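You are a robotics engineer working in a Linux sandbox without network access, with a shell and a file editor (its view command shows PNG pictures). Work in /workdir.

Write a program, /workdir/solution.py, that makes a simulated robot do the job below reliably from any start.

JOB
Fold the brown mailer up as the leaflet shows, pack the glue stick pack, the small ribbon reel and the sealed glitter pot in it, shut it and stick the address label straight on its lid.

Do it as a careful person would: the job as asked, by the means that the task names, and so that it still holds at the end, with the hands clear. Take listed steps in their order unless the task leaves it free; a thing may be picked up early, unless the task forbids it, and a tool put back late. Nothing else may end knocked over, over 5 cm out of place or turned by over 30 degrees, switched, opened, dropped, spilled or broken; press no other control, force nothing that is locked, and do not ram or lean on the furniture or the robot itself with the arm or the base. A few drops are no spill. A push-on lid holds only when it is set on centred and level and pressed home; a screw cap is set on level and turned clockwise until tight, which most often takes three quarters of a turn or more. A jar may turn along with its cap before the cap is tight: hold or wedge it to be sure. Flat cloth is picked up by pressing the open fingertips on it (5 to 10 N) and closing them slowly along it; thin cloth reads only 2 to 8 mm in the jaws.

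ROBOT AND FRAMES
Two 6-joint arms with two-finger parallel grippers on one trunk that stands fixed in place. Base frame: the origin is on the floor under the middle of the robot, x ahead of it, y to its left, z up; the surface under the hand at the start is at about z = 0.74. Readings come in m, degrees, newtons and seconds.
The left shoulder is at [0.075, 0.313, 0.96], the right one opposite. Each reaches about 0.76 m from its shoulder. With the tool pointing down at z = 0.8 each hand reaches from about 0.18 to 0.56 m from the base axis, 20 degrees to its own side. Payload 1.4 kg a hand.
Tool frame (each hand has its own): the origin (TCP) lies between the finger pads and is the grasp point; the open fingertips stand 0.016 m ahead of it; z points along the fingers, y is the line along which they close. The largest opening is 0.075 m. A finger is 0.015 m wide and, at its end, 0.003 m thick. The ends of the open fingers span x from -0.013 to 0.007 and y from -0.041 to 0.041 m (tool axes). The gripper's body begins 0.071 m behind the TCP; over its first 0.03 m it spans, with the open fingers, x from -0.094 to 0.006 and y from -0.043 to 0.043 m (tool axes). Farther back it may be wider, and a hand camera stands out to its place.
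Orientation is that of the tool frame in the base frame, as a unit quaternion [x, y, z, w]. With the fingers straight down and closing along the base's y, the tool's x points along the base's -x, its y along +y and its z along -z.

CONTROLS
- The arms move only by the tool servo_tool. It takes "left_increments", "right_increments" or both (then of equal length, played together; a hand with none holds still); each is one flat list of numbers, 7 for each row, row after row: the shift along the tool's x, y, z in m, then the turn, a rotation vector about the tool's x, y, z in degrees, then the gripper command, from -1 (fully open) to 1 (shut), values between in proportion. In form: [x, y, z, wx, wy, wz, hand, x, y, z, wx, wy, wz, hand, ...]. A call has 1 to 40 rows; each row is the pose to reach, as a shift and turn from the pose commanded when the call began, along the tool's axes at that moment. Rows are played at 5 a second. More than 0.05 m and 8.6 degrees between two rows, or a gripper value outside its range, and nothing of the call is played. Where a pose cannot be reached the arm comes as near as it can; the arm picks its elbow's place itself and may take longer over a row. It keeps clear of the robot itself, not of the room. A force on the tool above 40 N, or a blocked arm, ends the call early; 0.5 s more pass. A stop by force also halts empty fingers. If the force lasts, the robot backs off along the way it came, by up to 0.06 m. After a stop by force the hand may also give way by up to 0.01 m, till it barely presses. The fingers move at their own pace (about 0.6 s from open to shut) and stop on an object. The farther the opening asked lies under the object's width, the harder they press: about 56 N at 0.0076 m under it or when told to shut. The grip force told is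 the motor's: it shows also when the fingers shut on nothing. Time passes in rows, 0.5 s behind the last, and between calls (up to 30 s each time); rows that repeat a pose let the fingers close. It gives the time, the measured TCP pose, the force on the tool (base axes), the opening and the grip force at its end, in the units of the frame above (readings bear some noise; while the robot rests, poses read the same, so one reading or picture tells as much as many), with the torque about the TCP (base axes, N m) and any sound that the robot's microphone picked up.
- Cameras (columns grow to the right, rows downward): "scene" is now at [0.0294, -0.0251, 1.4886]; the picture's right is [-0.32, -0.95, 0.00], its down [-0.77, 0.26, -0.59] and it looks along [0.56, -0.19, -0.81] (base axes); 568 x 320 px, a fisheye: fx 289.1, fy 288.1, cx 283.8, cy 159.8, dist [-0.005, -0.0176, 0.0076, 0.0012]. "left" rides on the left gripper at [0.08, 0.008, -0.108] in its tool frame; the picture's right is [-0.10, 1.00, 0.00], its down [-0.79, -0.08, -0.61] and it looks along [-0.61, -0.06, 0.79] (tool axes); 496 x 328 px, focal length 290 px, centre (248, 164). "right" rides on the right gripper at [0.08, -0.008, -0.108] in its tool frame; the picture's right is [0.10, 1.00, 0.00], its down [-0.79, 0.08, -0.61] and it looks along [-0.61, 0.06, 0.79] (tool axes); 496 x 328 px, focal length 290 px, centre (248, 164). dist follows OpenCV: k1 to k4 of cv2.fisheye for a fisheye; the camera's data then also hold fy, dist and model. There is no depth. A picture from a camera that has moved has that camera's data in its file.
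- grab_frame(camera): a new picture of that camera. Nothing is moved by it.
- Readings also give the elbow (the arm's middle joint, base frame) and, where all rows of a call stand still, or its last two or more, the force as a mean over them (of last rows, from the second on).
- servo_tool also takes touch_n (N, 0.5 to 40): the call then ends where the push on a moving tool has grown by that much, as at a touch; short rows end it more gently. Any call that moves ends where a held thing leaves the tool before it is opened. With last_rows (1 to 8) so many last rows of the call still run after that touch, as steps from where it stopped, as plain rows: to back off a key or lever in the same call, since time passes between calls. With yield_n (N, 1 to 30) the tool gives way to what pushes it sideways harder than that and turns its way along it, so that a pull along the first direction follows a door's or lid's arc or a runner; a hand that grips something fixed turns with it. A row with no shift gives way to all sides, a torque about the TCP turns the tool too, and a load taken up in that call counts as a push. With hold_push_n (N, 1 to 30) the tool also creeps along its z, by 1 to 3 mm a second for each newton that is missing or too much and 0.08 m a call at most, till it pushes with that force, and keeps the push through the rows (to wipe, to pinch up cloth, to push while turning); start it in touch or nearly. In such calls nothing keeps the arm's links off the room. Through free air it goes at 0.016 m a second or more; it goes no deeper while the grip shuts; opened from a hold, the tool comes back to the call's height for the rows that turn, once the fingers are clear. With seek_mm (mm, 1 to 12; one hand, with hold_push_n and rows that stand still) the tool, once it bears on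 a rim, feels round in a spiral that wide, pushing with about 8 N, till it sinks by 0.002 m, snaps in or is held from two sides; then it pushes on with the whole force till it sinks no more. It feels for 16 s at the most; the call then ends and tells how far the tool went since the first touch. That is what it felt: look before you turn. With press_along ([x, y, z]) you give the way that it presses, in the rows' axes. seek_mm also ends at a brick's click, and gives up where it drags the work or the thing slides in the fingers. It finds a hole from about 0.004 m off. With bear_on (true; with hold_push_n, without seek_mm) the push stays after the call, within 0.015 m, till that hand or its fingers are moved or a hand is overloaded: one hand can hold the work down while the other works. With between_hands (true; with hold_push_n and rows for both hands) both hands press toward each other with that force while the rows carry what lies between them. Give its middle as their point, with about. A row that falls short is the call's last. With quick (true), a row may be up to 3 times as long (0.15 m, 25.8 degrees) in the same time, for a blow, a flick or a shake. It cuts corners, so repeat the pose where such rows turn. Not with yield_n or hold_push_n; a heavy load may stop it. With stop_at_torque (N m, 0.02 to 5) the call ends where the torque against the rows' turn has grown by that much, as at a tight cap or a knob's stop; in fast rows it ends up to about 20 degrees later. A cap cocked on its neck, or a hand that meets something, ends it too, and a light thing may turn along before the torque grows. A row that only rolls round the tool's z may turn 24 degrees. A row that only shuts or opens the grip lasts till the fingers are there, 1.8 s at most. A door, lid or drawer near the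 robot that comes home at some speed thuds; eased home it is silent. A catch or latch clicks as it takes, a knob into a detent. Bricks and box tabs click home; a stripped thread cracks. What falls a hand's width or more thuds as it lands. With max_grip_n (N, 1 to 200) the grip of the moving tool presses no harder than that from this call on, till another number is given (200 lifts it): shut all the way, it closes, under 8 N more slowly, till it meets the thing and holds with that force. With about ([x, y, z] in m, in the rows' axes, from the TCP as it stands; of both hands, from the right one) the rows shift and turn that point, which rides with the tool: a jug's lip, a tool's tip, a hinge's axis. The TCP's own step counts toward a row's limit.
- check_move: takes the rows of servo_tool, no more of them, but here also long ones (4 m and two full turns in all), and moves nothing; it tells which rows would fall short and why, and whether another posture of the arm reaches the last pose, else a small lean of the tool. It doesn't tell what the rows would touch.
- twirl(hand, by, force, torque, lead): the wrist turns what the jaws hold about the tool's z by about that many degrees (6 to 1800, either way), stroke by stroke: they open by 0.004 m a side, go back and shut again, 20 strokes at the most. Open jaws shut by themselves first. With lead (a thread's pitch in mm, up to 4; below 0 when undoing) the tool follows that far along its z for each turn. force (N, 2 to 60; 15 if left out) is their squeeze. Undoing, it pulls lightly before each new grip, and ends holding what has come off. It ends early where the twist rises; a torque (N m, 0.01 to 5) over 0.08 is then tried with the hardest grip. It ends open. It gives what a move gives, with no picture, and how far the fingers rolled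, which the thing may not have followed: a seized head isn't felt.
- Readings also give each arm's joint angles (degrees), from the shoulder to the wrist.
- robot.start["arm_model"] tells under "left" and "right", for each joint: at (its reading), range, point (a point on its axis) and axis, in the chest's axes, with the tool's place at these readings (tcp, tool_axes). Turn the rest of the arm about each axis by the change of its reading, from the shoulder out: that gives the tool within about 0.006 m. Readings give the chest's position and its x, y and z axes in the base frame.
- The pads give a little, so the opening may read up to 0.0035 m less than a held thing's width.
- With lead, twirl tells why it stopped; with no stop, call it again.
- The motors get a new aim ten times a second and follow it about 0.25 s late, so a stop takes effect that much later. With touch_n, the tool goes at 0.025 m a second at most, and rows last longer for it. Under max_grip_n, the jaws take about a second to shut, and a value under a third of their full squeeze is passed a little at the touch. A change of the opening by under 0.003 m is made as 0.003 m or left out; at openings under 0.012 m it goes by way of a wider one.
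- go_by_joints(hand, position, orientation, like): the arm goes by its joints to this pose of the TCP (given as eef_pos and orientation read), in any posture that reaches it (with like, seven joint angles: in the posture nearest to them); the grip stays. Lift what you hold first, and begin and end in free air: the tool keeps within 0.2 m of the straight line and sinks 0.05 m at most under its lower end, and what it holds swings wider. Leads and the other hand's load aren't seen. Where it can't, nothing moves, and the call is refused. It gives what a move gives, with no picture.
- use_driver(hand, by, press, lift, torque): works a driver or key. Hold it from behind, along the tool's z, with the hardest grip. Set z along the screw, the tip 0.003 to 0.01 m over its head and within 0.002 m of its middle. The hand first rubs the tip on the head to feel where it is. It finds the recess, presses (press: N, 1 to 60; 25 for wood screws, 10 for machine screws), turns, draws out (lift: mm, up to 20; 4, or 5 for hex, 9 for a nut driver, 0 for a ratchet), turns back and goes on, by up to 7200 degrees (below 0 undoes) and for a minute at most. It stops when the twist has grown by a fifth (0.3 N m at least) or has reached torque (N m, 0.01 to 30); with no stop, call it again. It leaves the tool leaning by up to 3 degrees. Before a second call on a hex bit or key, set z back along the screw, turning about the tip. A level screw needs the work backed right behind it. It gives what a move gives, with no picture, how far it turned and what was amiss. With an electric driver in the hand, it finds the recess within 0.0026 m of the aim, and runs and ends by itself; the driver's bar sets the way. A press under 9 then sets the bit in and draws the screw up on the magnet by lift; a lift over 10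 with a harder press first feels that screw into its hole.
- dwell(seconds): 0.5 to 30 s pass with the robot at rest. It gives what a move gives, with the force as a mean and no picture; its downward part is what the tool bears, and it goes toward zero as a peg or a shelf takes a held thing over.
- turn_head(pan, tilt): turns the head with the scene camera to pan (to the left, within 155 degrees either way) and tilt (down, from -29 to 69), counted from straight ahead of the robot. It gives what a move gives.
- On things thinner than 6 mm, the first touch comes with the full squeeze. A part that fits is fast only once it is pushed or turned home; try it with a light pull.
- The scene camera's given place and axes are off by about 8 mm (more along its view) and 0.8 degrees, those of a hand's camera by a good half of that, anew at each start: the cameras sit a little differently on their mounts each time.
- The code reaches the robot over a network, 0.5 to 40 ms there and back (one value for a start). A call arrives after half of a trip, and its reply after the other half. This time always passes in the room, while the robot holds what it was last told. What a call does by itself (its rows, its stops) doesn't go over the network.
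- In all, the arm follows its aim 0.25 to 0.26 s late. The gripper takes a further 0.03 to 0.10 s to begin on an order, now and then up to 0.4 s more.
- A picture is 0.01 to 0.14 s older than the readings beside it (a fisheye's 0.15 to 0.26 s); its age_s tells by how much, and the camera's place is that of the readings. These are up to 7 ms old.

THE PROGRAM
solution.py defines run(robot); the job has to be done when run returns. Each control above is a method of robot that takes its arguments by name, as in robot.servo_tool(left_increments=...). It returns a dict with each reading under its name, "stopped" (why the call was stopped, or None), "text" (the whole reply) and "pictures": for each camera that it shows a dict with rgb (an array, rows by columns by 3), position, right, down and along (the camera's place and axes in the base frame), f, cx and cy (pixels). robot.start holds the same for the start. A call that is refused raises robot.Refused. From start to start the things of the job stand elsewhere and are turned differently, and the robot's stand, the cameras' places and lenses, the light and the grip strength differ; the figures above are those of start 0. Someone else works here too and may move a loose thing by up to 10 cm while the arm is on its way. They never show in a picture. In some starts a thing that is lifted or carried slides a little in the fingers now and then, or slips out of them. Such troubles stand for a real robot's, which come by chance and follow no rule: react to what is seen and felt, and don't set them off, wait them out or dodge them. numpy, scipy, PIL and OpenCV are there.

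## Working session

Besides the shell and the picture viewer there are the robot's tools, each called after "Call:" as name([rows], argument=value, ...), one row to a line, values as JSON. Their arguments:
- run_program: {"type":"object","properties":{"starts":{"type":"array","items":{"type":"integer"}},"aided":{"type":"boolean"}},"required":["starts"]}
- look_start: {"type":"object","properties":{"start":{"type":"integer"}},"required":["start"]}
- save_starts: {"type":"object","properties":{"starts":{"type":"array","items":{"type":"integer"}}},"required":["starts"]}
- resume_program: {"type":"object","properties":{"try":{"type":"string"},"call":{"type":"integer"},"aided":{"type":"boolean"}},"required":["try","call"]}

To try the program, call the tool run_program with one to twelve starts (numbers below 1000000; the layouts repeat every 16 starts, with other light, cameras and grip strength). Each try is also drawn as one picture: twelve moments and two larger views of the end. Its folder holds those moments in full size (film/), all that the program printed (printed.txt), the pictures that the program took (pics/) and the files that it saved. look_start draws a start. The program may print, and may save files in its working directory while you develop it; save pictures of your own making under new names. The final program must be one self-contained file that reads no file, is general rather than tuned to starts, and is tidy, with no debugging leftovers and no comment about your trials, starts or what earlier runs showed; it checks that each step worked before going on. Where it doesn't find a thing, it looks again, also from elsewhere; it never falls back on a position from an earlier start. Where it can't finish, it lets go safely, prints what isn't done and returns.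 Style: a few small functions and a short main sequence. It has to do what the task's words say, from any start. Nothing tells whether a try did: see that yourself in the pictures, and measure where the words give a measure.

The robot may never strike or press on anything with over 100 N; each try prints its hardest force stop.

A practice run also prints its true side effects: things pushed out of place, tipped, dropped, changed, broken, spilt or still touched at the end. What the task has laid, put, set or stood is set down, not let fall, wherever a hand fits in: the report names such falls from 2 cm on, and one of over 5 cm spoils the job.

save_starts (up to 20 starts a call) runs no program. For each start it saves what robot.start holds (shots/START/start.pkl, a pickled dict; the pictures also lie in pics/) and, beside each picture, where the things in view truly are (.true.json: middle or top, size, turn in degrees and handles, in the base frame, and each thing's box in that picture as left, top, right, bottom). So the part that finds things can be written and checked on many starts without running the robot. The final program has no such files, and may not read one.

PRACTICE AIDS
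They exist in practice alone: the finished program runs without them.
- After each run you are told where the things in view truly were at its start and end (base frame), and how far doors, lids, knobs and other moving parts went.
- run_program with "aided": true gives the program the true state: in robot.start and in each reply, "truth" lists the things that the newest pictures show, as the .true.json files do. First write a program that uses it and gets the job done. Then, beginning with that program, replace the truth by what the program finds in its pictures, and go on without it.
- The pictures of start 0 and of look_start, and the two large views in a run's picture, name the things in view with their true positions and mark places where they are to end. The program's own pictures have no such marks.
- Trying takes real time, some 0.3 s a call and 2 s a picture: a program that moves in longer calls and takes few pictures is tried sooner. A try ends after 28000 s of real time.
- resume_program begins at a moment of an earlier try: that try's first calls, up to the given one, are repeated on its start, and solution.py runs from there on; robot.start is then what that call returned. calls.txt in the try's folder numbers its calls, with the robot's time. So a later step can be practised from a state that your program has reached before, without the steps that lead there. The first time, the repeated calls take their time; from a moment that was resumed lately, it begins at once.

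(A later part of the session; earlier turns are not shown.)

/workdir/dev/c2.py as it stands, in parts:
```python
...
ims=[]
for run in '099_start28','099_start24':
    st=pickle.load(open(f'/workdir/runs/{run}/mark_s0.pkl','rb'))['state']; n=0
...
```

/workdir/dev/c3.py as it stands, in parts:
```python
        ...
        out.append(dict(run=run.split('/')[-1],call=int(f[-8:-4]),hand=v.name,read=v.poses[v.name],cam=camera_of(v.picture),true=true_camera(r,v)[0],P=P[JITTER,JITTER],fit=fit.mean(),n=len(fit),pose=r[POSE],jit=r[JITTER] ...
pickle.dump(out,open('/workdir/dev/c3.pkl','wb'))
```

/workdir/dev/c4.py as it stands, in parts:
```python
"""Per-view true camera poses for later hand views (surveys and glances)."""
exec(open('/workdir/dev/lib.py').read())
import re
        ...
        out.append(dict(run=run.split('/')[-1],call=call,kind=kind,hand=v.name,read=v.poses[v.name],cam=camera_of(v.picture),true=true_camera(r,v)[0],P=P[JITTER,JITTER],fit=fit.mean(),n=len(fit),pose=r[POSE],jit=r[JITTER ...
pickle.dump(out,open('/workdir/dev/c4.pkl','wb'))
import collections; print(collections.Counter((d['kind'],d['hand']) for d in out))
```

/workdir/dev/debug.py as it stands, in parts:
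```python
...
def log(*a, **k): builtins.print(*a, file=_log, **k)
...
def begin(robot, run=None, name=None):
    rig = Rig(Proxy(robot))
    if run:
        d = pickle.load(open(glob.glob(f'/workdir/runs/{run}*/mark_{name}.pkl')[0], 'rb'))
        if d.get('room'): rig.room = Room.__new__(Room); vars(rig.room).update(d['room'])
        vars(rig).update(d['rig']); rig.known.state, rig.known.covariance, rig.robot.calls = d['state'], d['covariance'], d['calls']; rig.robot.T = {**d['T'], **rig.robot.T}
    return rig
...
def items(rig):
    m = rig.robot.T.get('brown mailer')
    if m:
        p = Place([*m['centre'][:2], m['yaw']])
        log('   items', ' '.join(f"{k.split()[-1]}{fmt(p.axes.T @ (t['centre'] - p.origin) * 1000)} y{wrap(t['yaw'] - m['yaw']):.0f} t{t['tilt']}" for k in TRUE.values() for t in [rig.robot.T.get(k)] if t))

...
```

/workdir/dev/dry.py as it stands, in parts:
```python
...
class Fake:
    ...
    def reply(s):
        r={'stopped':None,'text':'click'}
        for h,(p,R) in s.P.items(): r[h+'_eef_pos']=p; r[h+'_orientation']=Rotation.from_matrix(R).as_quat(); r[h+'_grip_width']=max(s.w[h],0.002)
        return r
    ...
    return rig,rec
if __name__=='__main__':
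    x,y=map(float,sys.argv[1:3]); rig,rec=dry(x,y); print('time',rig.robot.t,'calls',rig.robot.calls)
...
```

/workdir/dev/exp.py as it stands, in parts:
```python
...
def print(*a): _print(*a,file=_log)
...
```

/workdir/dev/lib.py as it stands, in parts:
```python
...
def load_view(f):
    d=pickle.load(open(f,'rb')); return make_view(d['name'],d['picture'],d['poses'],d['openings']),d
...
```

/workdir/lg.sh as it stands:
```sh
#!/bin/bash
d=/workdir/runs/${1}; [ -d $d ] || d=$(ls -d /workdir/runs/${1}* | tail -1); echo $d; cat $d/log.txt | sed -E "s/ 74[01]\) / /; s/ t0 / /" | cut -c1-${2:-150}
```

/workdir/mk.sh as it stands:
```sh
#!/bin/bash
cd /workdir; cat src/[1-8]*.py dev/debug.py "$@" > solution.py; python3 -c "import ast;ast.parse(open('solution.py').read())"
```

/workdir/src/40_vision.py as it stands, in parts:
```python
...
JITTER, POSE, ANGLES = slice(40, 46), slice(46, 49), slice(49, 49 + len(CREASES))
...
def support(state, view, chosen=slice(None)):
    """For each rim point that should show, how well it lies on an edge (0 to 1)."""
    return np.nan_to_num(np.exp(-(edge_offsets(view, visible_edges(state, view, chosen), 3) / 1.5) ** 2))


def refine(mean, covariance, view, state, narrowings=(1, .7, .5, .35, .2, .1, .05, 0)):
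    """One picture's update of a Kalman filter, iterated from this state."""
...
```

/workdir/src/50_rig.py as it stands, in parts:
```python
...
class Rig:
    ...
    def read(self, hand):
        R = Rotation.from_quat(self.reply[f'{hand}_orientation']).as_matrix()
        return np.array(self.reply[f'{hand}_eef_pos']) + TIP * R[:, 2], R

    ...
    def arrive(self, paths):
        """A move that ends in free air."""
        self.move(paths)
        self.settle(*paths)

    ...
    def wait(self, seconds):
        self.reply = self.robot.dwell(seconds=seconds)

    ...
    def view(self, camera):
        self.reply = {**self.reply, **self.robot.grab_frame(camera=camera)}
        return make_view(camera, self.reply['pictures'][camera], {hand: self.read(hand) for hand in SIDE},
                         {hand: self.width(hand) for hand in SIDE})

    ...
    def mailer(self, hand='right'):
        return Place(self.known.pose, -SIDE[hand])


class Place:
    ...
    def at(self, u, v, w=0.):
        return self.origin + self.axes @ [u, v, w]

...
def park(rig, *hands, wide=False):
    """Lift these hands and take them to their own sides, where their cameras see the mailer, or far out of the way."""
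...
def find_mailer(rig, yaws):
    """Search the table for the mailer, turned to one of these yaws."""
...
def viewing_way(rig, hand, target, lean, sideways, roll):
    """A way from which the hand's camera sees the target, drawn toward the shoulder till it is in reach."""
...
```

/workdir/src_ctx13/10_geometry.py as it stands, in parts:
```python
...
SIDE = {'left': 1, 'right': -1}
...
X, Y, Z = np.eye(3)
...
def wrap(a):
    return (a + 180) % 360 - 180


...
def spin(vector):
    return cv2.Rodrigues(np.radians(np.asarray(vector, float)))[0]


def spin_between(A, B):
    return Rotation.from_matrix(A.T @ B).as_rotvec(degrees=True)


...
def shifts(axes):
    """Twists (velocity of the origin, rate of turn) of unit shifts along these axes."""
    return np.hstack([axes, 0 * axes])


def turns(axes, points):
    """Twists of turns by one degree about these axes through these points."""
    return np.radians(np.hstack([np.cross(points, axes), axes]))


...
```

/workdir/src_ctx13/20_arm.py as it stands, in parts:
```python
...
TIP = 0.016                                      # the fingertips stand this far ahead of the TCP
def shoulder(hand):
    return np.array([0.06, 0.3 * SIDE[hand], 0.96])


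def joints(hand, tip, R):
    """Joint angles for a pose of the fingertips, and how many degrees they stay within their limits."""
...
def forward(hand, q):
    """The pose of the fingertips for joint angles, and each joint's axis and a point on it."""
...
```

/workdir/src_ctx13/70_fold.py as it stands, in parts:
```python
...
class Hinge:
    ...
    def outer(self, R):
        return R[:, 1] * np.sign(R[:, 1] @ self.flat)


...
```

```bash
cd /workdir && cat > dev/c5.py <<'EOF'
exec(open('/workdir/dev/lib.py').read())
from scipy.optimize import minimize
D=[dict(d,kind='calib') for d in pickle.load(open('/workdir/dev/c3.pkl','rb')) if d['fit']>0.8 or d['run']=='099_start28']+pickle.load(open('/workdir/dev/c4.pkl','rb'))
def measured(d):
    t=d['truth']; Q=spin(wrap(t['yaw']-d['pose'][2])*Z); p=Q@(d['true'][0]-np.r_[d['pose'][:2],0])+np.r_[t['centre'][:2],0]; A=Q@d['true'][1]
    c,C=d['cam']; return np.r_[C.T@(p-c)*1000,spin_between(C,A)]
def local(d,tw):
    c,C=d['cam']; return np.c_[(tw[:,:3]+np.cross(tw[:,3:],c))@C*1000,np.degrees(tw[:,3:]@C)]
def bases(d):
    h=d['hand']; s=SIDE[h]; tip,R=d['read']; q=joints(h,tip,R)[0]; _,_,ax,pt=forward(h,q); tcp=tip-TIP*R[:,2]; c,C=d['cam']; B={}
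    mm=lambda v:shifts(np.atleast_2d(v)/1000)
    rad=np.cross(ax[1],Z)
    for n,v in zip('xyz',np.eye(3)*[1,s,1]): B['shift'+n]=mm(v)
    B['radial']=mm(rad); B['tang']=mm(ax[1]*s)
    B['tiltx']=turns(s*X[None],shoulder(h)[None]); B['tilty']=turns(Y[None],shoulder(h)[None])
    for k in range(6): B[f'j{k+1}']=turns(ax[k:k+1],pt[k:k+1])
    for k in 0,3,4: B[f'j{k+1}@tcp']=turns(ax[k:k+1],tcp[None])
    for n,v in zip('xyz',R.T*np.array([1,s,1])[:,None]): B['tool'+n]=mm(v)
    for n,v in zip('xy',R.T*np.array([s,1,1])[:,None]): B['toolrot'+n]=turns(v[None],tcp[None])
    com=tcp+R@[-0.04,0,-0.11]
    for k in 1,2,3,4:
        lever=np.cross(com-pt[k],-Z)@ax[k]; B[f'sag{k+1}']=turns(ax[k:k+1],pt[k:k+1])*lever/(0.3 if k<3 else 0.1)
    for k,(a,w) in enumerate(((30,40),(30,30),(90,40),(40,30),(90,30),(0,70))): B[f'gain{k+1}']=turns(ax[k:k+1],pt[k:k+1])*(q[k]-a)/w
    for n,v in zip('xyz',C.T): B['cam'+n]=mm(v); B['camrot'+n]=turns(v[None],c[None])
    return {k:local(d,v)[0] for k,v in B.items()},q
def groups(extra=None):
    G={}
    for d in D:
        d['y']=measured(d); d['B'],d['q']=bases(d)
        if extra: d['B'].update(extra(d))
        G.setdefault((d['run'],d['hand']),[]).append(d)
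    out=[]
    for key,g in G.items():
        n=len(g); N=np.zeros((6*n,6*n)); S=np.diag(np.r_[[1000]*3,[1]*3])
        for i,a in enumerate(g):
            N[6*i:6*i+6,6*i:6*i+6]+=S@a['P']@S
            for j,b in enumerate(g):
                if a['truth']['centre']==b['truth']['centre']:
                    tw=np.vstack([shifts(np.array([X,Y]))*0.0004,turns(Z[None],np.array([a['truth']['centre']]))*0.3]); N[6*i:6*i+6,6*j:6*j+6]+=local(a,tw).T@local(b,tw)
        out.append((key,g,np.concatenate([d['y'] for d in g]),N))
    return out
def fit(G,names,show=True):
    Bs=[np.vstack([np.array([d['B'][k] for k in names]).T for d in g]) for _,g,_,_ in G]; m=len(names)
    def f(p):
        mu,sd,nz=p[:m],p[m:2*m],p[2*m:]; L=0; gr=0*p
        for (key,g,y,N),B in zip(G,Bs):
            w=np.tile(np.repeat(nz,3),len(g)); K=N+np.diag(w**2)+B*sd**2@B.T; Ki=np.linalg.inv(K); r=y-B@mu; a=Ki@r
            L+=0.5*(r@a+np.linalg.slogdet(K)[1]); M=Ki-np.outer(a,a)
            gr[:m]-=B.T@a; gr[m:2*m]+=sd*np.einsum('ik,ij,jk->k',B,M,B); dg=(np.diag(M)*w).reshape(-1,2,3).sum((0,2)); gr[2*m:]+=dg
        return L+0.005*mu@mu,gr+np.r_[0.01*mu,np.zeros(m+2)]
    r=minimize(f,np.r_[np.zeros(m),np.ones(m),1,.3],jac=True,method='L-BFGS-B',options=dict(maxiter=400)); p=r.x
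    if show: print(f'NLL {r.fun:.0f} noise {np.abs(p[2*m:])}',' '.join(f'{k}={p[i]:.1f}±{abs(p[m+i]):.1f}' for i,k in enumerate(names) if abs(p[i])>0.15 or abs(p[m+i])>0.1))
    return p,Bs,r.fun
CAM=['camx','camy','camz','camrotx','camroty','camrotz']; OLD=['shiftx','shifty','shiftz','tiltx','tilty']+[f'j{k}' for k in range(1,7)]+CAM
if __name__=='__main__':
    G=groups(); print(len(G),len(D))
    fit(G,OLD); fit(G,OLD+['radial','tang','j1@tcp','j4@tcp','j5@tcp']); fit(G,list(D[0]['B']))
EOF
export OMP_NUM_THREADS=1; time python3 dev/c5.py
```

```text
48 543
NLL 1899 noise [1.46 0.14] shiftx=0.1±9.9 shifty=0.3±3.0 shiftz=0.3±1.2 tiltx=0.4±0.3 tilty=-0.4±0.2 j1=-0.1±0.4 j2=0.2±0.2 j3=0.2±0.4 j4=0.2±2.4 j5=0.2±1.3 j6=0.4±2.8 camx=0.2±2.9 camy=0.5±3.1 camz=0.6±5.7 camrotx=0.0±0.3 camroty=0.1±0.4
NLL 1861 noise [1.4  0.14] shiftx=3.0±9.5 shifty=-1.8±3.3 shiftz=-0.4±1.3 tiltx=0.5±0.3 tilty=-0.3±0.2 j1=0.3±0.4 j2=0.3±0.0 j3=0.2±0.4 j4=0.1±2.3 j5=0.0±1.3 j6=0.4±2.8 camx=0.2±2.9 camy=1.5±3.3 camz=-0.6±5.8 camrotx=-0.0±0.3 camroty=0.1±0.4 radial=-2.7±0.0 tang=3.2±0.0 j1@tcp=-0.3±0.0 j4@tcp=-0.1±0.4
NLL 1672 noise [1.46 0.06] shiftx=2.0±10.1 shifty=-0.9±2.6 shiftz=-2.1±0.0 radial=-2.0±0.0 tang=2.1±0.0 tiltx=0.2±0.1 tilty=-0.6±0.2 j1=0.1±0.4 j2=-0.9±0.0 j3=0.3±0.3 j4=0.3±2.4 j5=-0.0±1.2 j6=0.5±2.7 j5@tcp=0.2±0.0 toolx=-0.4±3.0 tooly=-0.5±0.7 toolz=0.2±3.1 toolroty=0.2±0.0 sag2=0.9±0.0 sag3=-0.2±0.2 sag4=0.2±0.0 sag5=-1.5±0.0 gain2=-0.3±0.0 gain3=-0.1±0.2 gain5=-0.6±0.0 camx=0.4±2.8 camrotx=-0.2±0.3 camy=0.1±0.4 camroty=0.1±0.4 camz=-0.0±4.8
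real	0m14.060s
user	0m13.969s
sys	0m0.068s
```

```bash
cd /workdir && cat > dev/c6.py <<'EOF'
exec(open('/workdir/dev/c5.py').read().split("if __name__")[0])
allD=D; first={}
for d in allD: first.setdefault((d['run'],d['hand']),d)
groups()
D=[d for d in allD if d is not first[(d['run'],d['hand'])] or d['hand']=='right']
G=groups(); names=OLD+['sag2','sag3','sag4','sag5','toolx','toolz']; p,Bs,_=fit(G,names); m=len(names); mu,sd,nz=p[:m],p[m:2*m],p[2*m:]
for (key,g,y,N),B in zip(G,Bs):
    K=N+np.diag(np.tile(np.repeat(nz,3),len(g))**2)+B*sd**2@B.T; x=mu+sd**2*(B.T@np.linalg.solve(K,y-B@mu))
    if key[1]=='left':
        d=first[key]; r=d['y']-np.array([d['B'][k] for k in names]).T@x
        t=[l for l in open(f"/workdir/runs/{key[0]}/calls.txt")][d['call']-1:d['call']]
        print(key[0],'sx %.0f j4 %.1f j5 %.1f j6 %.1f'%tuple(x[[0,8,9,10]]),'| first',r.round(1),d['q'].round(0),t[0][:30].strip())
EOF
export OMP_NUM_THREADS=1; python3 dev/c6.py
```

```text
NLL 1375 noise [1.08 0.  ] shiftx=1.0±10.3 shifty=0.3±2.7 tiltx=0.1±0.1 tilty=-0.6±0.2 j1=-0.0±0.4 j2=-0.3±0.0 j3=0.3±0.4 j4=0.3±2.4 j5=0.2±1.2 j6=0.5±2.8 camx=0.3±2.9 camy=1.7±0.4 camz=1.6±4.8 camrotx=0.0±0.3 camroty=0.1±0.4 sag2=0.5±0.1 sag3=0.0±0.3 sag4=0.4±0.3 sag5=0.8±0.0 toolx=1.7±2.9 toolz=1.1±2.6
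097_start0 sx -2 j4 -0.2 j5 -0.9 j6 0.2 | first [-1.5  0.2  0.4 -0.2  0.3  0.5] [46. 48. 64. 57. 90.  1.] 6 11.7 s grab_frame
097_start1 sx 7 j4 1.7 j5 -1.2 j6 3.1 | first [ 1.  -2.1 -0.8  0.1 -0.3  0.2] [48. 67. 35. 45. 89. 90.] 8 14.4 s grab_frame
097_start10 sx 17 j4 3.9 j5 -0.5 j6 0.0 | first [ 1.8  0.5  1.  -0.2 -0.2  0.3] [53. 48. 64. 58. 91. -0.] 6 12.0 s grab_frame
097_start13 sx -1 j4 -0.4 j5 0.9 j6 5.8 | first [-0.3 -0.6 -0.6 -0.3  0.2  0.1] [40. 41. 76. 52. 90. -0.] 6 11.5 s grab_frame
097_start14 sx 0 j4 -0.1 j5 2.1 j6 -1.7 | first [-1.2  1.8  0.2 -0.   0.3  0.2] [41. 40. 78. 51. 90.  0.] 6 11.6 s grab_frame
097_start15 sx -2 j4 -0.6 j5 1.2 j6 -2.4 | first [ 2.   0.3  1.2 -0.1  0.1 -0.2] [47. 56. 50. 63. 90. -0.] 6 14.4 s grab_frame
097_start2 sx -2 j4 -1.0 j5 1.9 j6 -1.1 | first [ 3.1  1.8 -1.5  0.2 -0.3 -0.1] [49. 64. 34. 72. 90.  0.] 6 11.9 s grab_frame
097_start3 sx 2 j4 0.3 j5 -1.2 j6 1.0 | first [-1.7  0.5  1.9  0.3  0.1  0.3] [41. 58. 45. 67. 90. -0.] 6 14.2 s grab_frame
097_start4 sx 1 j4 0.2 j5 -0.4 j6 -1.8 | first [ 0.5 -0.6  1.1 -0.2  0.2  0.2] [42. 32. 90. 47. 90.  0.] 6 11.2 s grab_frame
097_start5 sx 1 j4 -0.0 j5 1.9 j6 -2.5 | first [ 0.8  1.7 -0.4 -0.  -0.1 -0. ] [50. 51. 58. 60. 90. -0.] 6 11.5 s grab_frame
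097_start6 sx 9 j4 2.3 j5 1.0 j6 -1.8 | first [ 0.2 -1.3  0.1 -0.4  0.   0.2] [48. 33. 91. 46. 90.  0.] 6 11.8 s grab_frame
097_start7 sx 8 j4 1.4 j5 -0.7 j6 -2.7 | first [ 0.5  1.7 -0.5 -0.   0.2  0.2] [46. 48. 63. 58. 90.  0.] 6 14.2 s grab_frame
099_start17 sx 6 j4 1.7 j5 -1.4 j6 2.5 | first [-1.  -0.9  3.  -0.3  0.4  0.2] [50. 61. 38. 70. 90.  0.] 6 11.8 s grab_frame
099_start18 sx -4 j4 -1.2 j5 2.0 j6 0.2 | first [ 2.6  0.1 -1.9 -0.1 -0.3  0.4] [51. 59. 44. 66. 90.  0.] 6 12.0 s grab_frame
099_start19 sx 1 j4 0.2 j5 -1.2 j6 0.9 | first [ 2.7  0.5  0.7 -0.1 -0.1  0.1] [42. 63. 36. 70. 90.  0.] 6 11.8 s grab_frame
099_start20 sx 1 j4 0.2 j5 -0.4 j6 -1.1 | first [-0.7 -0.7  0.8  0.   0.3 -0.1] [41. 31. 93. 45. 90. -0.] 6 11.8 s grab_frame
099_start21 sx -0 j4 -0.1 j5 1.7 j6 -2.7 | first [ 1.7  0.5 -0.   0.2 -0.2  0.1] [48. 50. 60. 60. 90. -0.] 6 12.1 s grab_frame
099_start22 sx 11 j4 2.2 j5 1.0 j6 -2.1 | first [ 0.2 -0.8  1.3 -0.4  0.1  0. ] [47. 29. 96. 45. 91. -0.] 6 12.2 s grab_frame
099_start24 sx -21 j4 -4.7 j5 1.1 j6 2.6 | first [-0.9 13.1 -1.6 -4.   0.8  0. ] [46. 62. 38. 70. 90. -0.] 6 12.0 s grab_frame
099_start25 sx -9 j4 -2.7 j5 -0.2 j6 2.1 | first [ 1.5 -2.2  0.4 -0.4 -0.   0.1] [37. 51. 57. 61. 90. -0.] 6 11.7 s grab_frame
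099_start26 sx 15 j4 3.8 j5 -0.6 j6 0.7 | first [ 1.3  0.2  0.8 -0.2 -0.2  0.4] [54. 49. 63. 58. 90.  0.] 6 11.8 s grab_frame
099_start27 sx -1 j4 -0.3 j5 2.2 j6 2.2 | first [ 0.1 -1.2  1.4 -0.3 -0.1  0.4] [44. 44. 72. 54. 90. -0.] 6 11.8 s grab_frame
099_start28 sx 33 j4 8.4 j5 -0.7 j6 2.0 | first [  0.2 -13.4  -1.2   1.6   0.2   0. ] [47. 62. 36. 70. 90. -0.] 6 11.7 s grab_frame
099_start29 sx -2 j4 -0.5 j5 0.7 j6 5.1 | first [ 0.2 -0.7  1.1 -0.3  0.1  0.1] [39. 41. 77. 52. 90. -0.] 6 11.7 s grab_frame
```

```bash
cd /workdir && ./lg.sh 099_start24 150 | head -22; head -8 runs/099_start24/calls.txt | cut -c1-200; ls runs/099_start24/pics | head -5; cat runs/099_start24/pics/*006*left*.json 2>/dev/null | head -c 900; ./lg.sh 099_start26 150 | head -14
```

```text
/workdir/runs/099_start24
-- -1 finding the blank
4   look scene ok n236 0.95  (418 -88 256)  | (435 -77 -104 
5 calibrate: l(-27 -13 96) e(1 -7 -4) F(-4 -4 -2) w75 | (435 -77 -104 
6   look left FAIL n129 0.00 dtip(0 0 0) (418 -88 256)  | (435 -77 -104 
8   look scene ok n236 0.96  (418 -87 256)  | (435 -77 -104 
9 calibrate: l(2 0 99) e(-1 0 -1) F(-2 -4 1) w75 | (435 -77 -104 
10   look left ok n111 0.92 dtip(27 -16 16) (425 -85 256)  | (435 -77 -104 
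11 calibrate: l(39 -31 102) e(0 1 2) F(-1 -2 0) w75 | (435 -77 -104 
12   look left ok n151 0.92 dtip(-1 -1 -5) (426 -86 256)  | (435 -77 -104 
13 calibrate: l(-71 35 95) e(-0 -0 -5) F(0 3 -1) w75 | (435 -77 -104 
14   look left ok n121 0.95 dtip(-2 -3 -1) (426 -86 256)  | (435 -77 -104 
15 calibrate: l(-44 14 96) e(-2 -4 -4) F(-2 -1 -2) w75 | (435 -77 -104 
16   look left ok n89 0.95 dtip(1 1 2) (426 -87 256)  | (435 -77 -104 
18 calibrate: r(22 12 99) e(-1 -3 -1) F(3 -3 0) w75 | (435 -77 -104 
19   look right ok n129 0.92 dtip(4 -8 10) (430 -85 256)  | (435 -77 -104 
20 calibrate: r(5 1 99) e(2 1 -1) F(-1 1 0) w75 | (435 -77 -104 
21   look right ok n100 0.90 dtip(5 -2 -1) (430 -83 256)  | (435 -77 -104 
22 calibrate: r(-27 -40 101) e(-2 -3 1) F(3 -1 -0) w75 | (435 -77 -104 
23   look right ok n126 0.93 dtip(-0 0 -0) (430 -83 256)  | (435 -77 -104 
24 calibrate: r(72 49 98) e(2 1 -2) F(-1 3 -1) w75 | (435 -77 -104 
25   look right ok n116 0.96 dtip(0 -1 -0) (430 -83 256)  | (435 -77 -104 
1 4.6 s servo_tool
2 5.7 s turn_head
3 6.8 s dwell
4 6.8 s grab_frame
5 11.9 s servo_tool
6 12.0 s grab_frame
7 15.2 s servo_tool
8 15.3 s grab_frame
000_left.json
000_left.png
000_right.json
000_right.png
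000_scene.json
/workdir/runs/099_start26
-- -1 finding the blank
4   look scene ok n238 0.90  (334 -77 228)  | (334 -80 -132 
5 calibrate: l(-2 7 99) e(5 -0 -1) F(-1 -4 -0) w75 | (334 -80 -132 
6   look left ok n84 0.94 dtip(-15 -10 -10) (331 -77 228)  | (334 -80 -132 
7 calibrate: l(14 1 98) e(-3 -3 -2) F(1 2 0) w75 | (334 -80 -132 
8   look left ok n104 0.92 dtip(-4 -0 -1) (330 -79 228)  | (334 -80 -132 
9 calibrate: l(61 -16 103) e(2 -1 3) F(-4 -4 -1) w75 | (334 -80 -132 
10   look left ok n143 0.91 dtip(-1 -0 -0) (330 -79 228)  | (334 -80 -132 
11 calibrate: l(-66 14 98) e(-0 1 -2) F(-1 -0 -1) w75 | (334 -80 -132 
12   look left ok n118 0.93 dtip(1 -2 1) (330 -79 228)  | (334 -80 -132 
13 calibrate: l(-33 6 99) e(-0 -1 -1) F(-0 -2 1) w75 | (334 -80 -132 
14   look left ok n97 0.95 dtip(-0 0 -0) (330 -79 228)  | (334 -80 -132 
16 calibrate: r(34 32 100) e(2 1 -0) F(2 -0 0) w74 | (334 -80 -132 
```

```bash
cd /workdir && cat > dev/t2.py <<'EOF'
def test(robot):
    rig = begin(robot)
    park(rig, *SIDE, wide=True); rig.known.state[POSE] = 0.42, -0.05, 0
    find_mailer(rig, range(0, 360, 5))
    for posture in (10, 0, 0), (30, 0, 95), (10, 0, 0), (20, 0, 0), (0, 0, 0), (10, 0, 0):
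        rig.arrive({'left': [viewing_way(rig, 'left', rig.mailer().at(0, 0.04), *posture)]})
        for k in range(3):
            log(posture, np.round(rig.reply['left_joint angles'], 1), np.round(rig.reply['left_eef_pos'], 4) * 1000)
            rig.view('left'); rig.wait(0.6)
EOF
./mk.sh dev/t2.py
```

```text
(no output)
```

Call:
run_program(starts=[24,28], aided=true)

```text
start 24: the program ran to its end; ended at 42 s after 46 calls; force stops 0; side effects: none; picture: runs/100_start24/film.png
truly, at the start (base frame, m): brown mailer middle [0.435, -0.077, 0.741], turned -104.0 degrees; glue stick pack middle [0.566, 0.317, 0.761], turned -85.0 degrees; brown mailer inside top [0.438, -0.078, 0.743], turned -104.0 degrees; small ribbon reel middle [0.447, 0.254, 0.764], turned -3.0 degrees; sealed glitter pot middle [0.425, 0.343, 0.765], turned -71.0 degrees; address label middle [0.511, -0.366, 0.815], turned -82.0 degrees; brown mailer right inner wall middle [0.392, -0.246, 0.741], turned to -0.0 degrees (shut 90.0, open 0.0); brown mailer right wall top middle [0.399, -0.218, 0.741], turned to -0.0 degrees (shut 90.0, open 0.0); label feeder middle [0.556, -0.359, 0.777], turned -82.0 degrees; brown mailer right outer wall middle [0.407, -0.189, 0.741], turned to -0.0 degrees (shut 90.0, open 0.0); brown mailer right front ear middle [0.334, -0.163, 0.741], turned to -0.0 degrees (shut 90.0, open 0.0); order parts board middle [0.453, 0.322, 0.746], turned -98.0 degrees; brown mailer right back ear middle [0.483, -0.2, 0.741], turned to 0.0 degrees (shut 90.0, open 0.0); brown mailer right lid wing middle [0.562, -0.208, 0.741], turned to 0.0 degrees (shut 90.0, open 0.0)
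truly, at the end (base frame, m): brown mailer middle [0.435, -0.077, 0.741], turned -104.0 degrees; brown mailer inside top [0.438, -0.078, 0.743], turned -104.0 degrees; address label middle [0.511, -0.366, 0.815], turned -82.0 degrees; brown mailer front wall middle [0.359, -0.058, 0.741], turned to 0.0 degrees (shut 90.0, open 0.0); brown mailer back wall middle [0.51, -0.096, 0.741], turned to -0.0 degrees (shut 90.0, open 0.0); brown mailer right front ear middle [0.334, -0.163, 0.741], turned to -0.0 degrees (shut 90.0, open 0.0); brown mailer right outer wall middle [0.407, -0.189, 0.741], turned to -0.0 degrees (shut 90.0, open 0.0); brown mailer left front ear middle [0.386, 0.045, 0.741], turned to -0.0 degrees (shut 90.0, open 0.0); brown mailer left outer wall middle [0.463, 0.034, 0.741], turned to -0.0 degrees (shut 90.0, open 0.0); brown mailer right wall top middle [0.399, -0.218, 0.741], turned to -0.0 degrees (shut 90.0, open 0.0); brown mailer right back ear middle [0.483, -0.2, 0.741], turned to 0.0 degrees (shut 90.0, open 0.0); brown mailer left wall top middle [0.47, 0.063, 0.741], turned to -0.0 degrees (shut 90.0, open 0.0); brown mailer left back ear middle [0.535, 0.008, 0.741], turned to 0.0 degrees (shut 90.0, open 0.0); brown mailer right inner wall middle [0.392, -0.246, 0.741], turned to -0.0 degrees (shut 90.0, open 0.0); brown mailer left inner wall middle [0.477, 0.091, 0.741], turned to -0.0 degrees (shut 90.0, open 0.0); brown mailer lid middle [0.584, -0.115, 0.741], turned to -0.0 degrees (shut 90.0, open 0.0)
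truly, parts that move: brown mailer right inner wall turns from 90 (shut) to 0 (open) degrees: -0 at the start, -0 to -0 on the way, -0 at the end; brown mailer right wall top turns from 90 (shut) to 0 (open) degrees: -0 at the start, -0 to -0 on the way, -0 at the end; brown mailer right outer wall turns from 90 (shut) to 0 (open) degrees: -0 at the start, -0 to -0 on the way, -0 at the end; brown mailer right front ear turns from 90 (shut) to 0 (open) degrees: -0 at the start, -0 to -0 on the way, -0 at the end; brown mailer right back ear turns from 90 (shut) to 0 (open) degrees: 0 at the start, 0 to 0 on the way, 0 at the end; brown mailer right lid wing turns from 90 (shut) to 0 (open) degrees: 0 at the start, 0 to 0 on the way, 0 at the end; brown mailer front wall turns from 90 (shut) to 0 (open) degrees: 0 at the start, 0 to 0 on the way, 0 at the end; brown mailer back wall turns from 90 (shut) to 0 (open) degrees: -0 at the start, -0 to -0 on the way, -0 at the end

start 28: the program ran to its end; ended at 41 s after 46 calls; force stops 0; side effects: none; picture: runs/100_start28/film.png
truly, at the start (base frame, m): brown mailer middle [0.41, -0.102, 0.741], turned -108.0 degrees; glue stick pack middle [0.448, 0.138, 0.754], turned -11.0 degrees; brown mailer inside top [0.414, -0.103, 0.743], turned -108.0 degrees; small ribbon reel middle [0.347, 0.259, 0.76], turned -1.0 degrees; sealed glitter pot middle [0.562, 0.224, 0.765], turned 119.0 degrees; address label middle [0.428, -0.391, 0.815], turned -118.0 degrees; brown mailer right front ear middle [0.304, -0.18, 0.741], turned to -0.0 degrees (shut 90.0, open 0.0); brown mailer front wall middle [0.336, -0.078, 0.741], turned to 0.0 degrees (shut 90.0, open 0.0); brown mailer right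 outer wall middle [0.374, -0.211, 0.741], turned to -0.0 degrees (shut 90.0, open 0.0); brown mailer right wall top middle [0.365, -0.24, 0.741], turned to -0.0 degrees (shut 90.0, open 0.0); brown mailer right inner wall middle [0.355, -0.267, 0.741], turned to -0.0 degrees (shut 90.0, open 0.0); brown mailer left front ear middle [0.371, 0.024, 0.741], turned to -0.0 degrees (shut 90.0, open 0.0); brown mailer right back ear middle [0.449, -0.228, 0.741], turned to 0.0 degrees (shut 90.0, open 0.0); brown mailer back wall middle [0.484, -0.127, 0.741], turned to -0.0 degrees (shut 90.0, open 0.0); brown mailer left outer wall middle [0.446, 0.007, 0.741], turned to -0.0 degrees (shut 90.0, open 0.0); brown mailer left wall top middle [0.456, 0.035, 0.741], turned to -0.0 degrees (shut 90.0, open 0.0)
truly, at the end (base frame, m): brown mailer middle [0.41, -0.102, 0.741], turned -108.0 degrees; brown mailer inside top [0.414, -0.103, 0.743], turned -108.0 degrees; address label middle [0.428, -0.391, 0.815], turned -118.0 degrees; brown mailer left outer wall middle [0.446, 0.007, 0.741], turned to -0.0 degrees (shut 90.0, open 0.0); brown mailer left front ear middle [0.371, 0.024, 0.741], turned to -0.0 degrees (shut 90.0, open 0.0); brown mailer left wall top middle [0.456, 0.035, 0.741], turned to -0.0 degrees (shut 90.0, open 0.0); brown mailer front wall middle [0.336, -0.078, 0.741], turned to 0.0 degrees (shut 90.0, open 0.0); brown mailer left inner wall middle [0.465, 0.063, 0.741], turned to -0.0 degrees (shut 90.0, open 0.0); brown mailer left back ear middle [0.517, -0.025, 0.741], turned to 0.0 degrees (shut 90.0, open 0.0); brown mailer back wall middle [0.484, -0.127, 0.741], turned to -0.0 degrees (shut 90.0, open 0.0); brown mailer right front ear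 middle [0.304, -0.18, 0.741], turned to -0.0 degrees (shut 90.0, open 0.0); brown mailer right outer wall middle [0.374, -0.211, 0.741], turned to -0.0 degrees (shut 90.0, open 0.0); brown mailer lid middle [0.557, -0.151, 0.741], turned to -0.0 degrees (shut 90.0, open 0.0); brown mailer right back ear middle [0.449, -0.228, 0.741], turned to 0.0 degrees (shut 90.0, open 0.0); brown mailer right wall top middle [0.365, -0.24, 0.741], turned to -0.0 degrees (shut 90.0, open 0.0); brown mailer right inner wall middle [0.355, -0.267, 0.741], turned to -0.0 degrees (shut 90.0, open 0.0)
truly, parts that move: brown mailer right front ear turns from 90 (shut) to 0 (open) degrees: -0 at the start, -0 to -0 on the way, -0 at the end; brown mailer front wall turns from 90 (shut) to 0 (open) degrees: 0 at the start, 0 to 0 on the way, 0 at the end; brown mailer right outer wall turns from 90 (shut) to 0 (open) degrees: -0 at the start, -0 to -0 on the way, -0 at the end; brown mailer right wall top turns from 90 (shut) to 0 (open) degrees: -0 at the start, -0 to -0 on the way, -0 at the end; brown mailer right inner wall turns from 90 (shut) to 0 (open) degrees: -0 at the start, -0 to -0 on the way, -0 at the end; brown mailer left front ear turns from 90 (shut) to 0 (open) degrees: -0 at the start, -0 to -0 on the way, -0 at the end; brown mailer right back ear turns from 90 (shut) to 0 (open) degrees: 0 at the start, 0 to 0 on the way, 0 at the end; brown mailer back wall turns from 90 (shut) to 0 (open) degrees: -0 at the start, -0 to -0 on the way, -0 at the end
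```

```bash
cd /workdir && cat > dev/c7.py <<'EOF'
exec(open('/workdir/dev/lib.py').read())
rng=np.random.default_rng(0)
for s_ in 24,28:
    st0=pickle.load(open(f'/workdir/runs/099_start{s_}/mark_s0.pkl','rb'))['state']; L=[l.strip() for l in open(f'/workdir/runs/100_start{s_}/log.txt') if l.startswith('(')]
    for f,l in zip(sorted(glob.glob(f'/workdir/runs/100_start{s_}/view*.pkl'))[1:],L):
        v,d=load_view(f); s=st0.copy(); s[JITTER]=0; C=np.eye(len(s))*1e-12; C[JITTER,JITTER]=np.diag(np.r_[[.012]*3,[3]*3]**2); best=None
        for n in range(80):
            start=s.copy(); start[JITTER]=rng.normal(0,np.r_[[.012]*3,[3]*3])*(n>0)
            r,P=refine(s,C,v,start); fit=support(r,v)
            if best is None or fit.sum()>best[0].sum(): best=fit,r
            if len(fit)>40 and fit.mean()>0.88: break
        print(s_,l[:110],f'{best[0].mean():.2f}',(best[1][JITTER]*np.r_[[1000]*3,[1]*3]).round(1))
EOF
python3 dev/c7.py
```

```text
24 (10, 0, 0) [45.7 62.4  0.  38.3 70.5 90.7  0.2] [409.9 -56.2 851.9] 0.94 [-1.1 11.8 -0.3 -3.3  0.6  0.2]
24 (10, 0, 0) [45.7 62.3  0.  38.1 69.9 90.7  0.2] [412.1 -58.7 852.9] 0.93 [-1.3 -2.3 -1.7  0.1  0.3  0.2]
24 (10, 0, 0) [45.7 62.3  0.  38.1 69.9 90.7  0.2] [412.  -58.7 852.9] 0.93 [-1.1 -2.2 -1.7  0.1  0.3  0.2]
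24 (30, 0, 95) [42.2 35.6  0.  95.4 18.1 88.2 92. ] [413.8 -86.9 855.3] 0.94 [ 2.1 -0.7 -1.2  0.1 -0.   0.2]
24 (30, 0, 95) [42.1 35.6  0.  95.4 18.1 88.2 92. ] [414.3 -86.  855. ] 0.94 [ 1.6 -1.3 -1.9  0.1 -0.   0.3]
24 (30, 0, 95) [42.1 35.6  0.  95.4 18.1 88.2 92. ] [414.3 -86.  855.1] 0.94 [ 1.8 -1.3 -1.8  0.1 -0.   0.3]
24 (10, 0, 0) [45.1 62.4  0.  36.  71.  90.4 -0.1] [417.9 -57.7 861.3] 0.94 [-1.2  2.6 -1.  -1.3  0.4  0. ]
24 (10, 0, 0) [45.1 62.5  0.  35.8 71.  90.3 -0.1] [418.1 -58.  861.4] 0.94 [-0.9 -3.1 -2.2  0.1  0.2  0.1]
24 (10, 0, 0) [45.1 62.5  0.  35.8 71.  90.3 -0.1] [418.  -57.9 861.3] 0.94 [-0.7 -3.1 -2.2  0.1  0.2  0.1]
24 (20, 0, 0) [45.1 48.3  0.  64.7 46.7 89.8 -0.1] [418.4 -60.8 854.9] 0.83 [ -2.2 -20.3  -9.9   3.9   0.1  -0. ]
24 (20, 0, 0) [45.1 47.7  0.  65.4 46.8 89.7  0. ] [416.  -58.4 855.7] 0.93 [-1.2 -0.4 -0.9  0.2  0.3  0.1]
24 (20, 0, 0) [45.1 47.7  0.  65.4 46.8 89.7  0. ] [416.1 -58.5 855.8] 0.93 [-1.1 -0.6 -0.8  0.1  0.3  0.1]
24 (0, 0, 0) [45.3 63.4  0.  37.3 81.3 90.4  0.2] [381.3 -22.6 853.5] 0.94 [-0.2  9.6 -3.3 -3.4  0.4  0.1]
24 (0, 0, 0) [45.2 63.3  0.  36.7 81.2 90.4  0.2] [383.6 -24.8 855.6] 0.93 [-1.  -2.5 -1.5  0.   0.1  0.1]
24 (0, 0, 0) [45.2 63.3  0.  36.7 81.2 90.4  0.2] [383.5 -24.8 855.5] 0.93 [-0.7 -2.5 -1.6  0.   0.1  0.2]
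24 (10, 0, 0) [44.9 61.7  0.  38.5 68.5 89.4  0.2] [418.6 -60.4 856.8] 0.92 [-2.9 -3.6 -2.4  0.3  0.1  0.3]
24 (10, 0, 0) [45.  61.7  0.  38.5 68.4 89.5  0.2] [418.8 -60.6 855.9] 0.92 [-2.8 -3.2 -2.3  0.1  0.1  0.3]
24 (10, 0, 0) [45.  61.7  0.  38.5 68.4 89.5  0.2] [418.8 -60.6 856. ] 0.92 [-2.7 -3.2 -2.3  0.1  0.1  0.3]
28 (10, 0, 0) [46.9 62.9  0.  35.6 70.2 90.1 -0.1] [409.1 -72.  859.2] 0.70 [ -0.1 -12.2  -3.1   2.9   0.2   0.2]
28 (10, 0, 0) [46.9 62.1  0.  36.7 70.1 90.2 -0.2] [407.2 -70.2 861.2] 0.70 [  0.1 -10.5  -4.8   3.8   0.1   0.1]
28 (10, 0, 0) [46.9 62.1  0.  36.3 70.2 90.2 -0.2] [408.4 -71.3 863.4] 0.91 [ 2.2 -0.8 -8.4  0.1  0.1  0.5]
28 (30, 0, 95) [44.2 35.6  0.  94.8 20.4 88.3 91.8] [397.3 -95.1 853.9] 0.92 [-7.7  4.6 -5.9  0.2 -1.1  0.2]
28 (30, 0, 95) [44.1 35.6  0.  94.6 20.4 88.3 91.7] [397.7 -95.7 854.5] 0.95 [-2.   2.4 -3.6  0.4 -0.2  0.8]
28 (30, 0, 95) [44.1 35.6  0.  94.6 20.4 88.3 91.7] [397.6 -95.6 854.5] 0.95 [-1.8  2.3 -3.6  0.4 -0.2  0.8]
28 (10, 0, 0) [47.6 62.1  0.  38.3 70.  90.3  0.2] [399.5 -70.  854.4] 0.73 [ 0.9 -7.1 -4.7  2.5  0.2  0.1]
28 (10, 0, 0) [47.5 62.2  0.  38.5 70.  90.3  0.2] [398.6 -69.  852.8] 0.89 [ 1.9  0.1 -7.3  0.   0.2  0.3]
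28 (10, 0, 0) [47.5 62.2  0.  38.5 70.  90.3  0.2] [398.7 -69.1 852.9] 0.89 [ 1.7  0.3 -7.3  0.   0.2  0.4]
28 (20, 0, 0) [47.2 48.6  0.  64.4 47.8 90.4  0.2] [403.4 -69.9 853. ] 0.95 [ 5.1 25.  -0.  -3.2 -0.1  0.8]
28 (20, 0, 0) [47.2 49.9  0.  63.9 47.7 90.3  0.2] [403.2 -70.  844.3] 0.93 [ 0.5 11.1 -2.5 -0.6  0.2  0.7]
28 (20, 0, 0) [47.2 49.9  0.  64.4 47.7 90.3  0.2] [401.9 -68.3 842.1] 0.92 [ 1.2  5.6 -3.   0.5 -0.1  0.5]
28 (0, 0, 0) [47.1 59.4  0.  42.6 74.1 89.  -0.5] [379.2 -47.  859.3] 0.80 [ 1.6 -7.6 -5.3  3.5 -0.2  0.1]
28 (0, 0, 0) [46.9 59.8  0.  42.9 74.  88.9 -0.5] [378.9 -45.3 855. ] 0.82 [ 1.4  1.4 -5.  -0.5  0.2  0.6]
28 (0, 0, 0) [46.9 59.8  0.  42.9 74.  88.9 -0.5] [378.9 -45.4 855.1] 0.82 [ 1.6  1.2 -4.8 -0.6  0.1  0.7]
28 (10, 0, 0) [46.9 62.9  0.  36.9 71.9 90.7 -0.1] [401.7 -62.4 853.7] 0.72 [  0.   -2.9 -10.1   1.4   0.1   0.4]
28 (10, 0, 0) [47.  63.   0.  37.3 71.8 90.7 -0.1] [400.1 -61.3 850.8] 0.82 [ 0.8 -0.6 -7.1 -0.2  0.3  0.5]
28 (10, 0, 0) [47.  63.   0.  37.3 71.8 90.7 -0.1] [400.2 -61.4 850.9] 0.81 [ 1.1 -0.8 -7.1 -0.3  0.3  0.5]
```

```bash
cd /workdir && python3 - <<'EOF'
exec(open('/workdir/dev/lib.py').read())
import re
for run in sorted(glob.glob('/workdir/runs/099_*')):
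    ages={}
    for f in sorted(glob.glob(run+'/view*.pkl'))[:16]:
        d=pickle.load(open(f,'rb')); ages.setdefault(d['name'],[]).append(d['picture'].get('age_s'))
    log=open(run+'/log.txt').read(); E={'l':[],'r':[]}
    for l in log.split('\n'):
        if re.match(r'\d+ (calibrate|come_down|let_go|hold_wall|overlook_lid|watch|square_walls):',l):
            for h,a,b,c in re.findall(r' ([lr])\([^)]*\) e\((\S+) (\S+) (\S+)\)',l): E[h].append(np.linalg.norm([float(a),float(b),float(c)]))
    print(run[-7:],{k:v[:3] for k,v in ages.items()},{h:np.percentile(e,[50,90]).round(1) for h,e in E.items()})
EOF
```

```text
start17 {'scene': [0.2, 0.187, 0.201], 'left': [0.029, 0.039, 0.037], 'right': [0.028, 0.028, 0.04]} {'l': array([4. , 8.6]), 'r': array([2.2, 4.3])}
start18 {'scene': [0.206, 0.201, 0.215], 'left': [0.108, 0.099, 0.101], 'right': [0.103, 0.09, 0.109]} {'l': array([3.6, 6.6]), 'r': array([3.7, 6.3])}
start19 {'scene': [0.19, 0.191, 0.194], 'left': [0.038, 0.034, 0.053], 'right': [0.022, 0.038, 0.024]} {'l': array([3.6, 7.6]), 'r': array([3.3, 5.2])}
start20 {'scene': [0.199, 0.211, 0.208], 'left': [0.03, 0.052, 0.046], 'right': [0.046, 0.034, 0.026]} {'l': array([2.2, 4.6]), 'r': array([3. , 4.8])}
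start21 {'scene': [0.226, 0.229, 0.243], 'left': [0.041, 0.038, 0.045], 'right': [0.023, 0.041, 0.024]} {'l': array([3. , 5.1]), 'r': array([2.2, 4.5])}
start22 {'scene': [0.248, 0.24, 0.247], 'left': [0.033, 0.027, 0.031], 'right': [0.043, 0.04, 0.044]} {'l': array([2.3, 4.6]), 'r': array([2.2, 4.8])}
start24 {'scene': [0.172, 0.172, 0.18], 'left': [0.031, 0.036, 0.045], 'right': [0.052, 0.04, 0.048]} {'l': array([2.9, 5.7]), 'r': array([1.7, 4.2])}
start25 {'scene': [0.238, 0.22, 0.227], 'left': [0.025, 0.027, 0.029], 'right': [0.053, 0.055, 0.038]} {'l': array([3., 5.]), 'r': array([2.9, 4.5])}
start26 {'scene': [0.217, 0.24, 0.225], 'left': [0.025, 0.017, 0.033], 'right': [0.017, 0.028, 0.038]} {'l': array([2.4, 6. ]), 'r': array([1.6, 3.2])}
start27 {'scene': [0.212, 0.21, 0.195], 'left': [0.03, 0.048, 0.054], 'right': [0.053, 0.038, 0.048]} {'l': array([2.2, 4.2]), 'r': array([2.2, 4.5])}
start28 {'scene': [0.198, 0.19, 0.206], 'left': [0.099, 0.115, 0.11], 'right': [0.117, 0.113, 0.096]} {'l': array([3.5, 8.8]), 'r': array([2.2, 5. ])}
start29 {'scene': [0.25, 0.231, 0.254], 'left': [0.023, 0.026, 0.046], 'right': [0.031, 0.028, 0.047]} {'l': array([3.2, 5.3]), 'r': array([2.6, 3.7])}
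```

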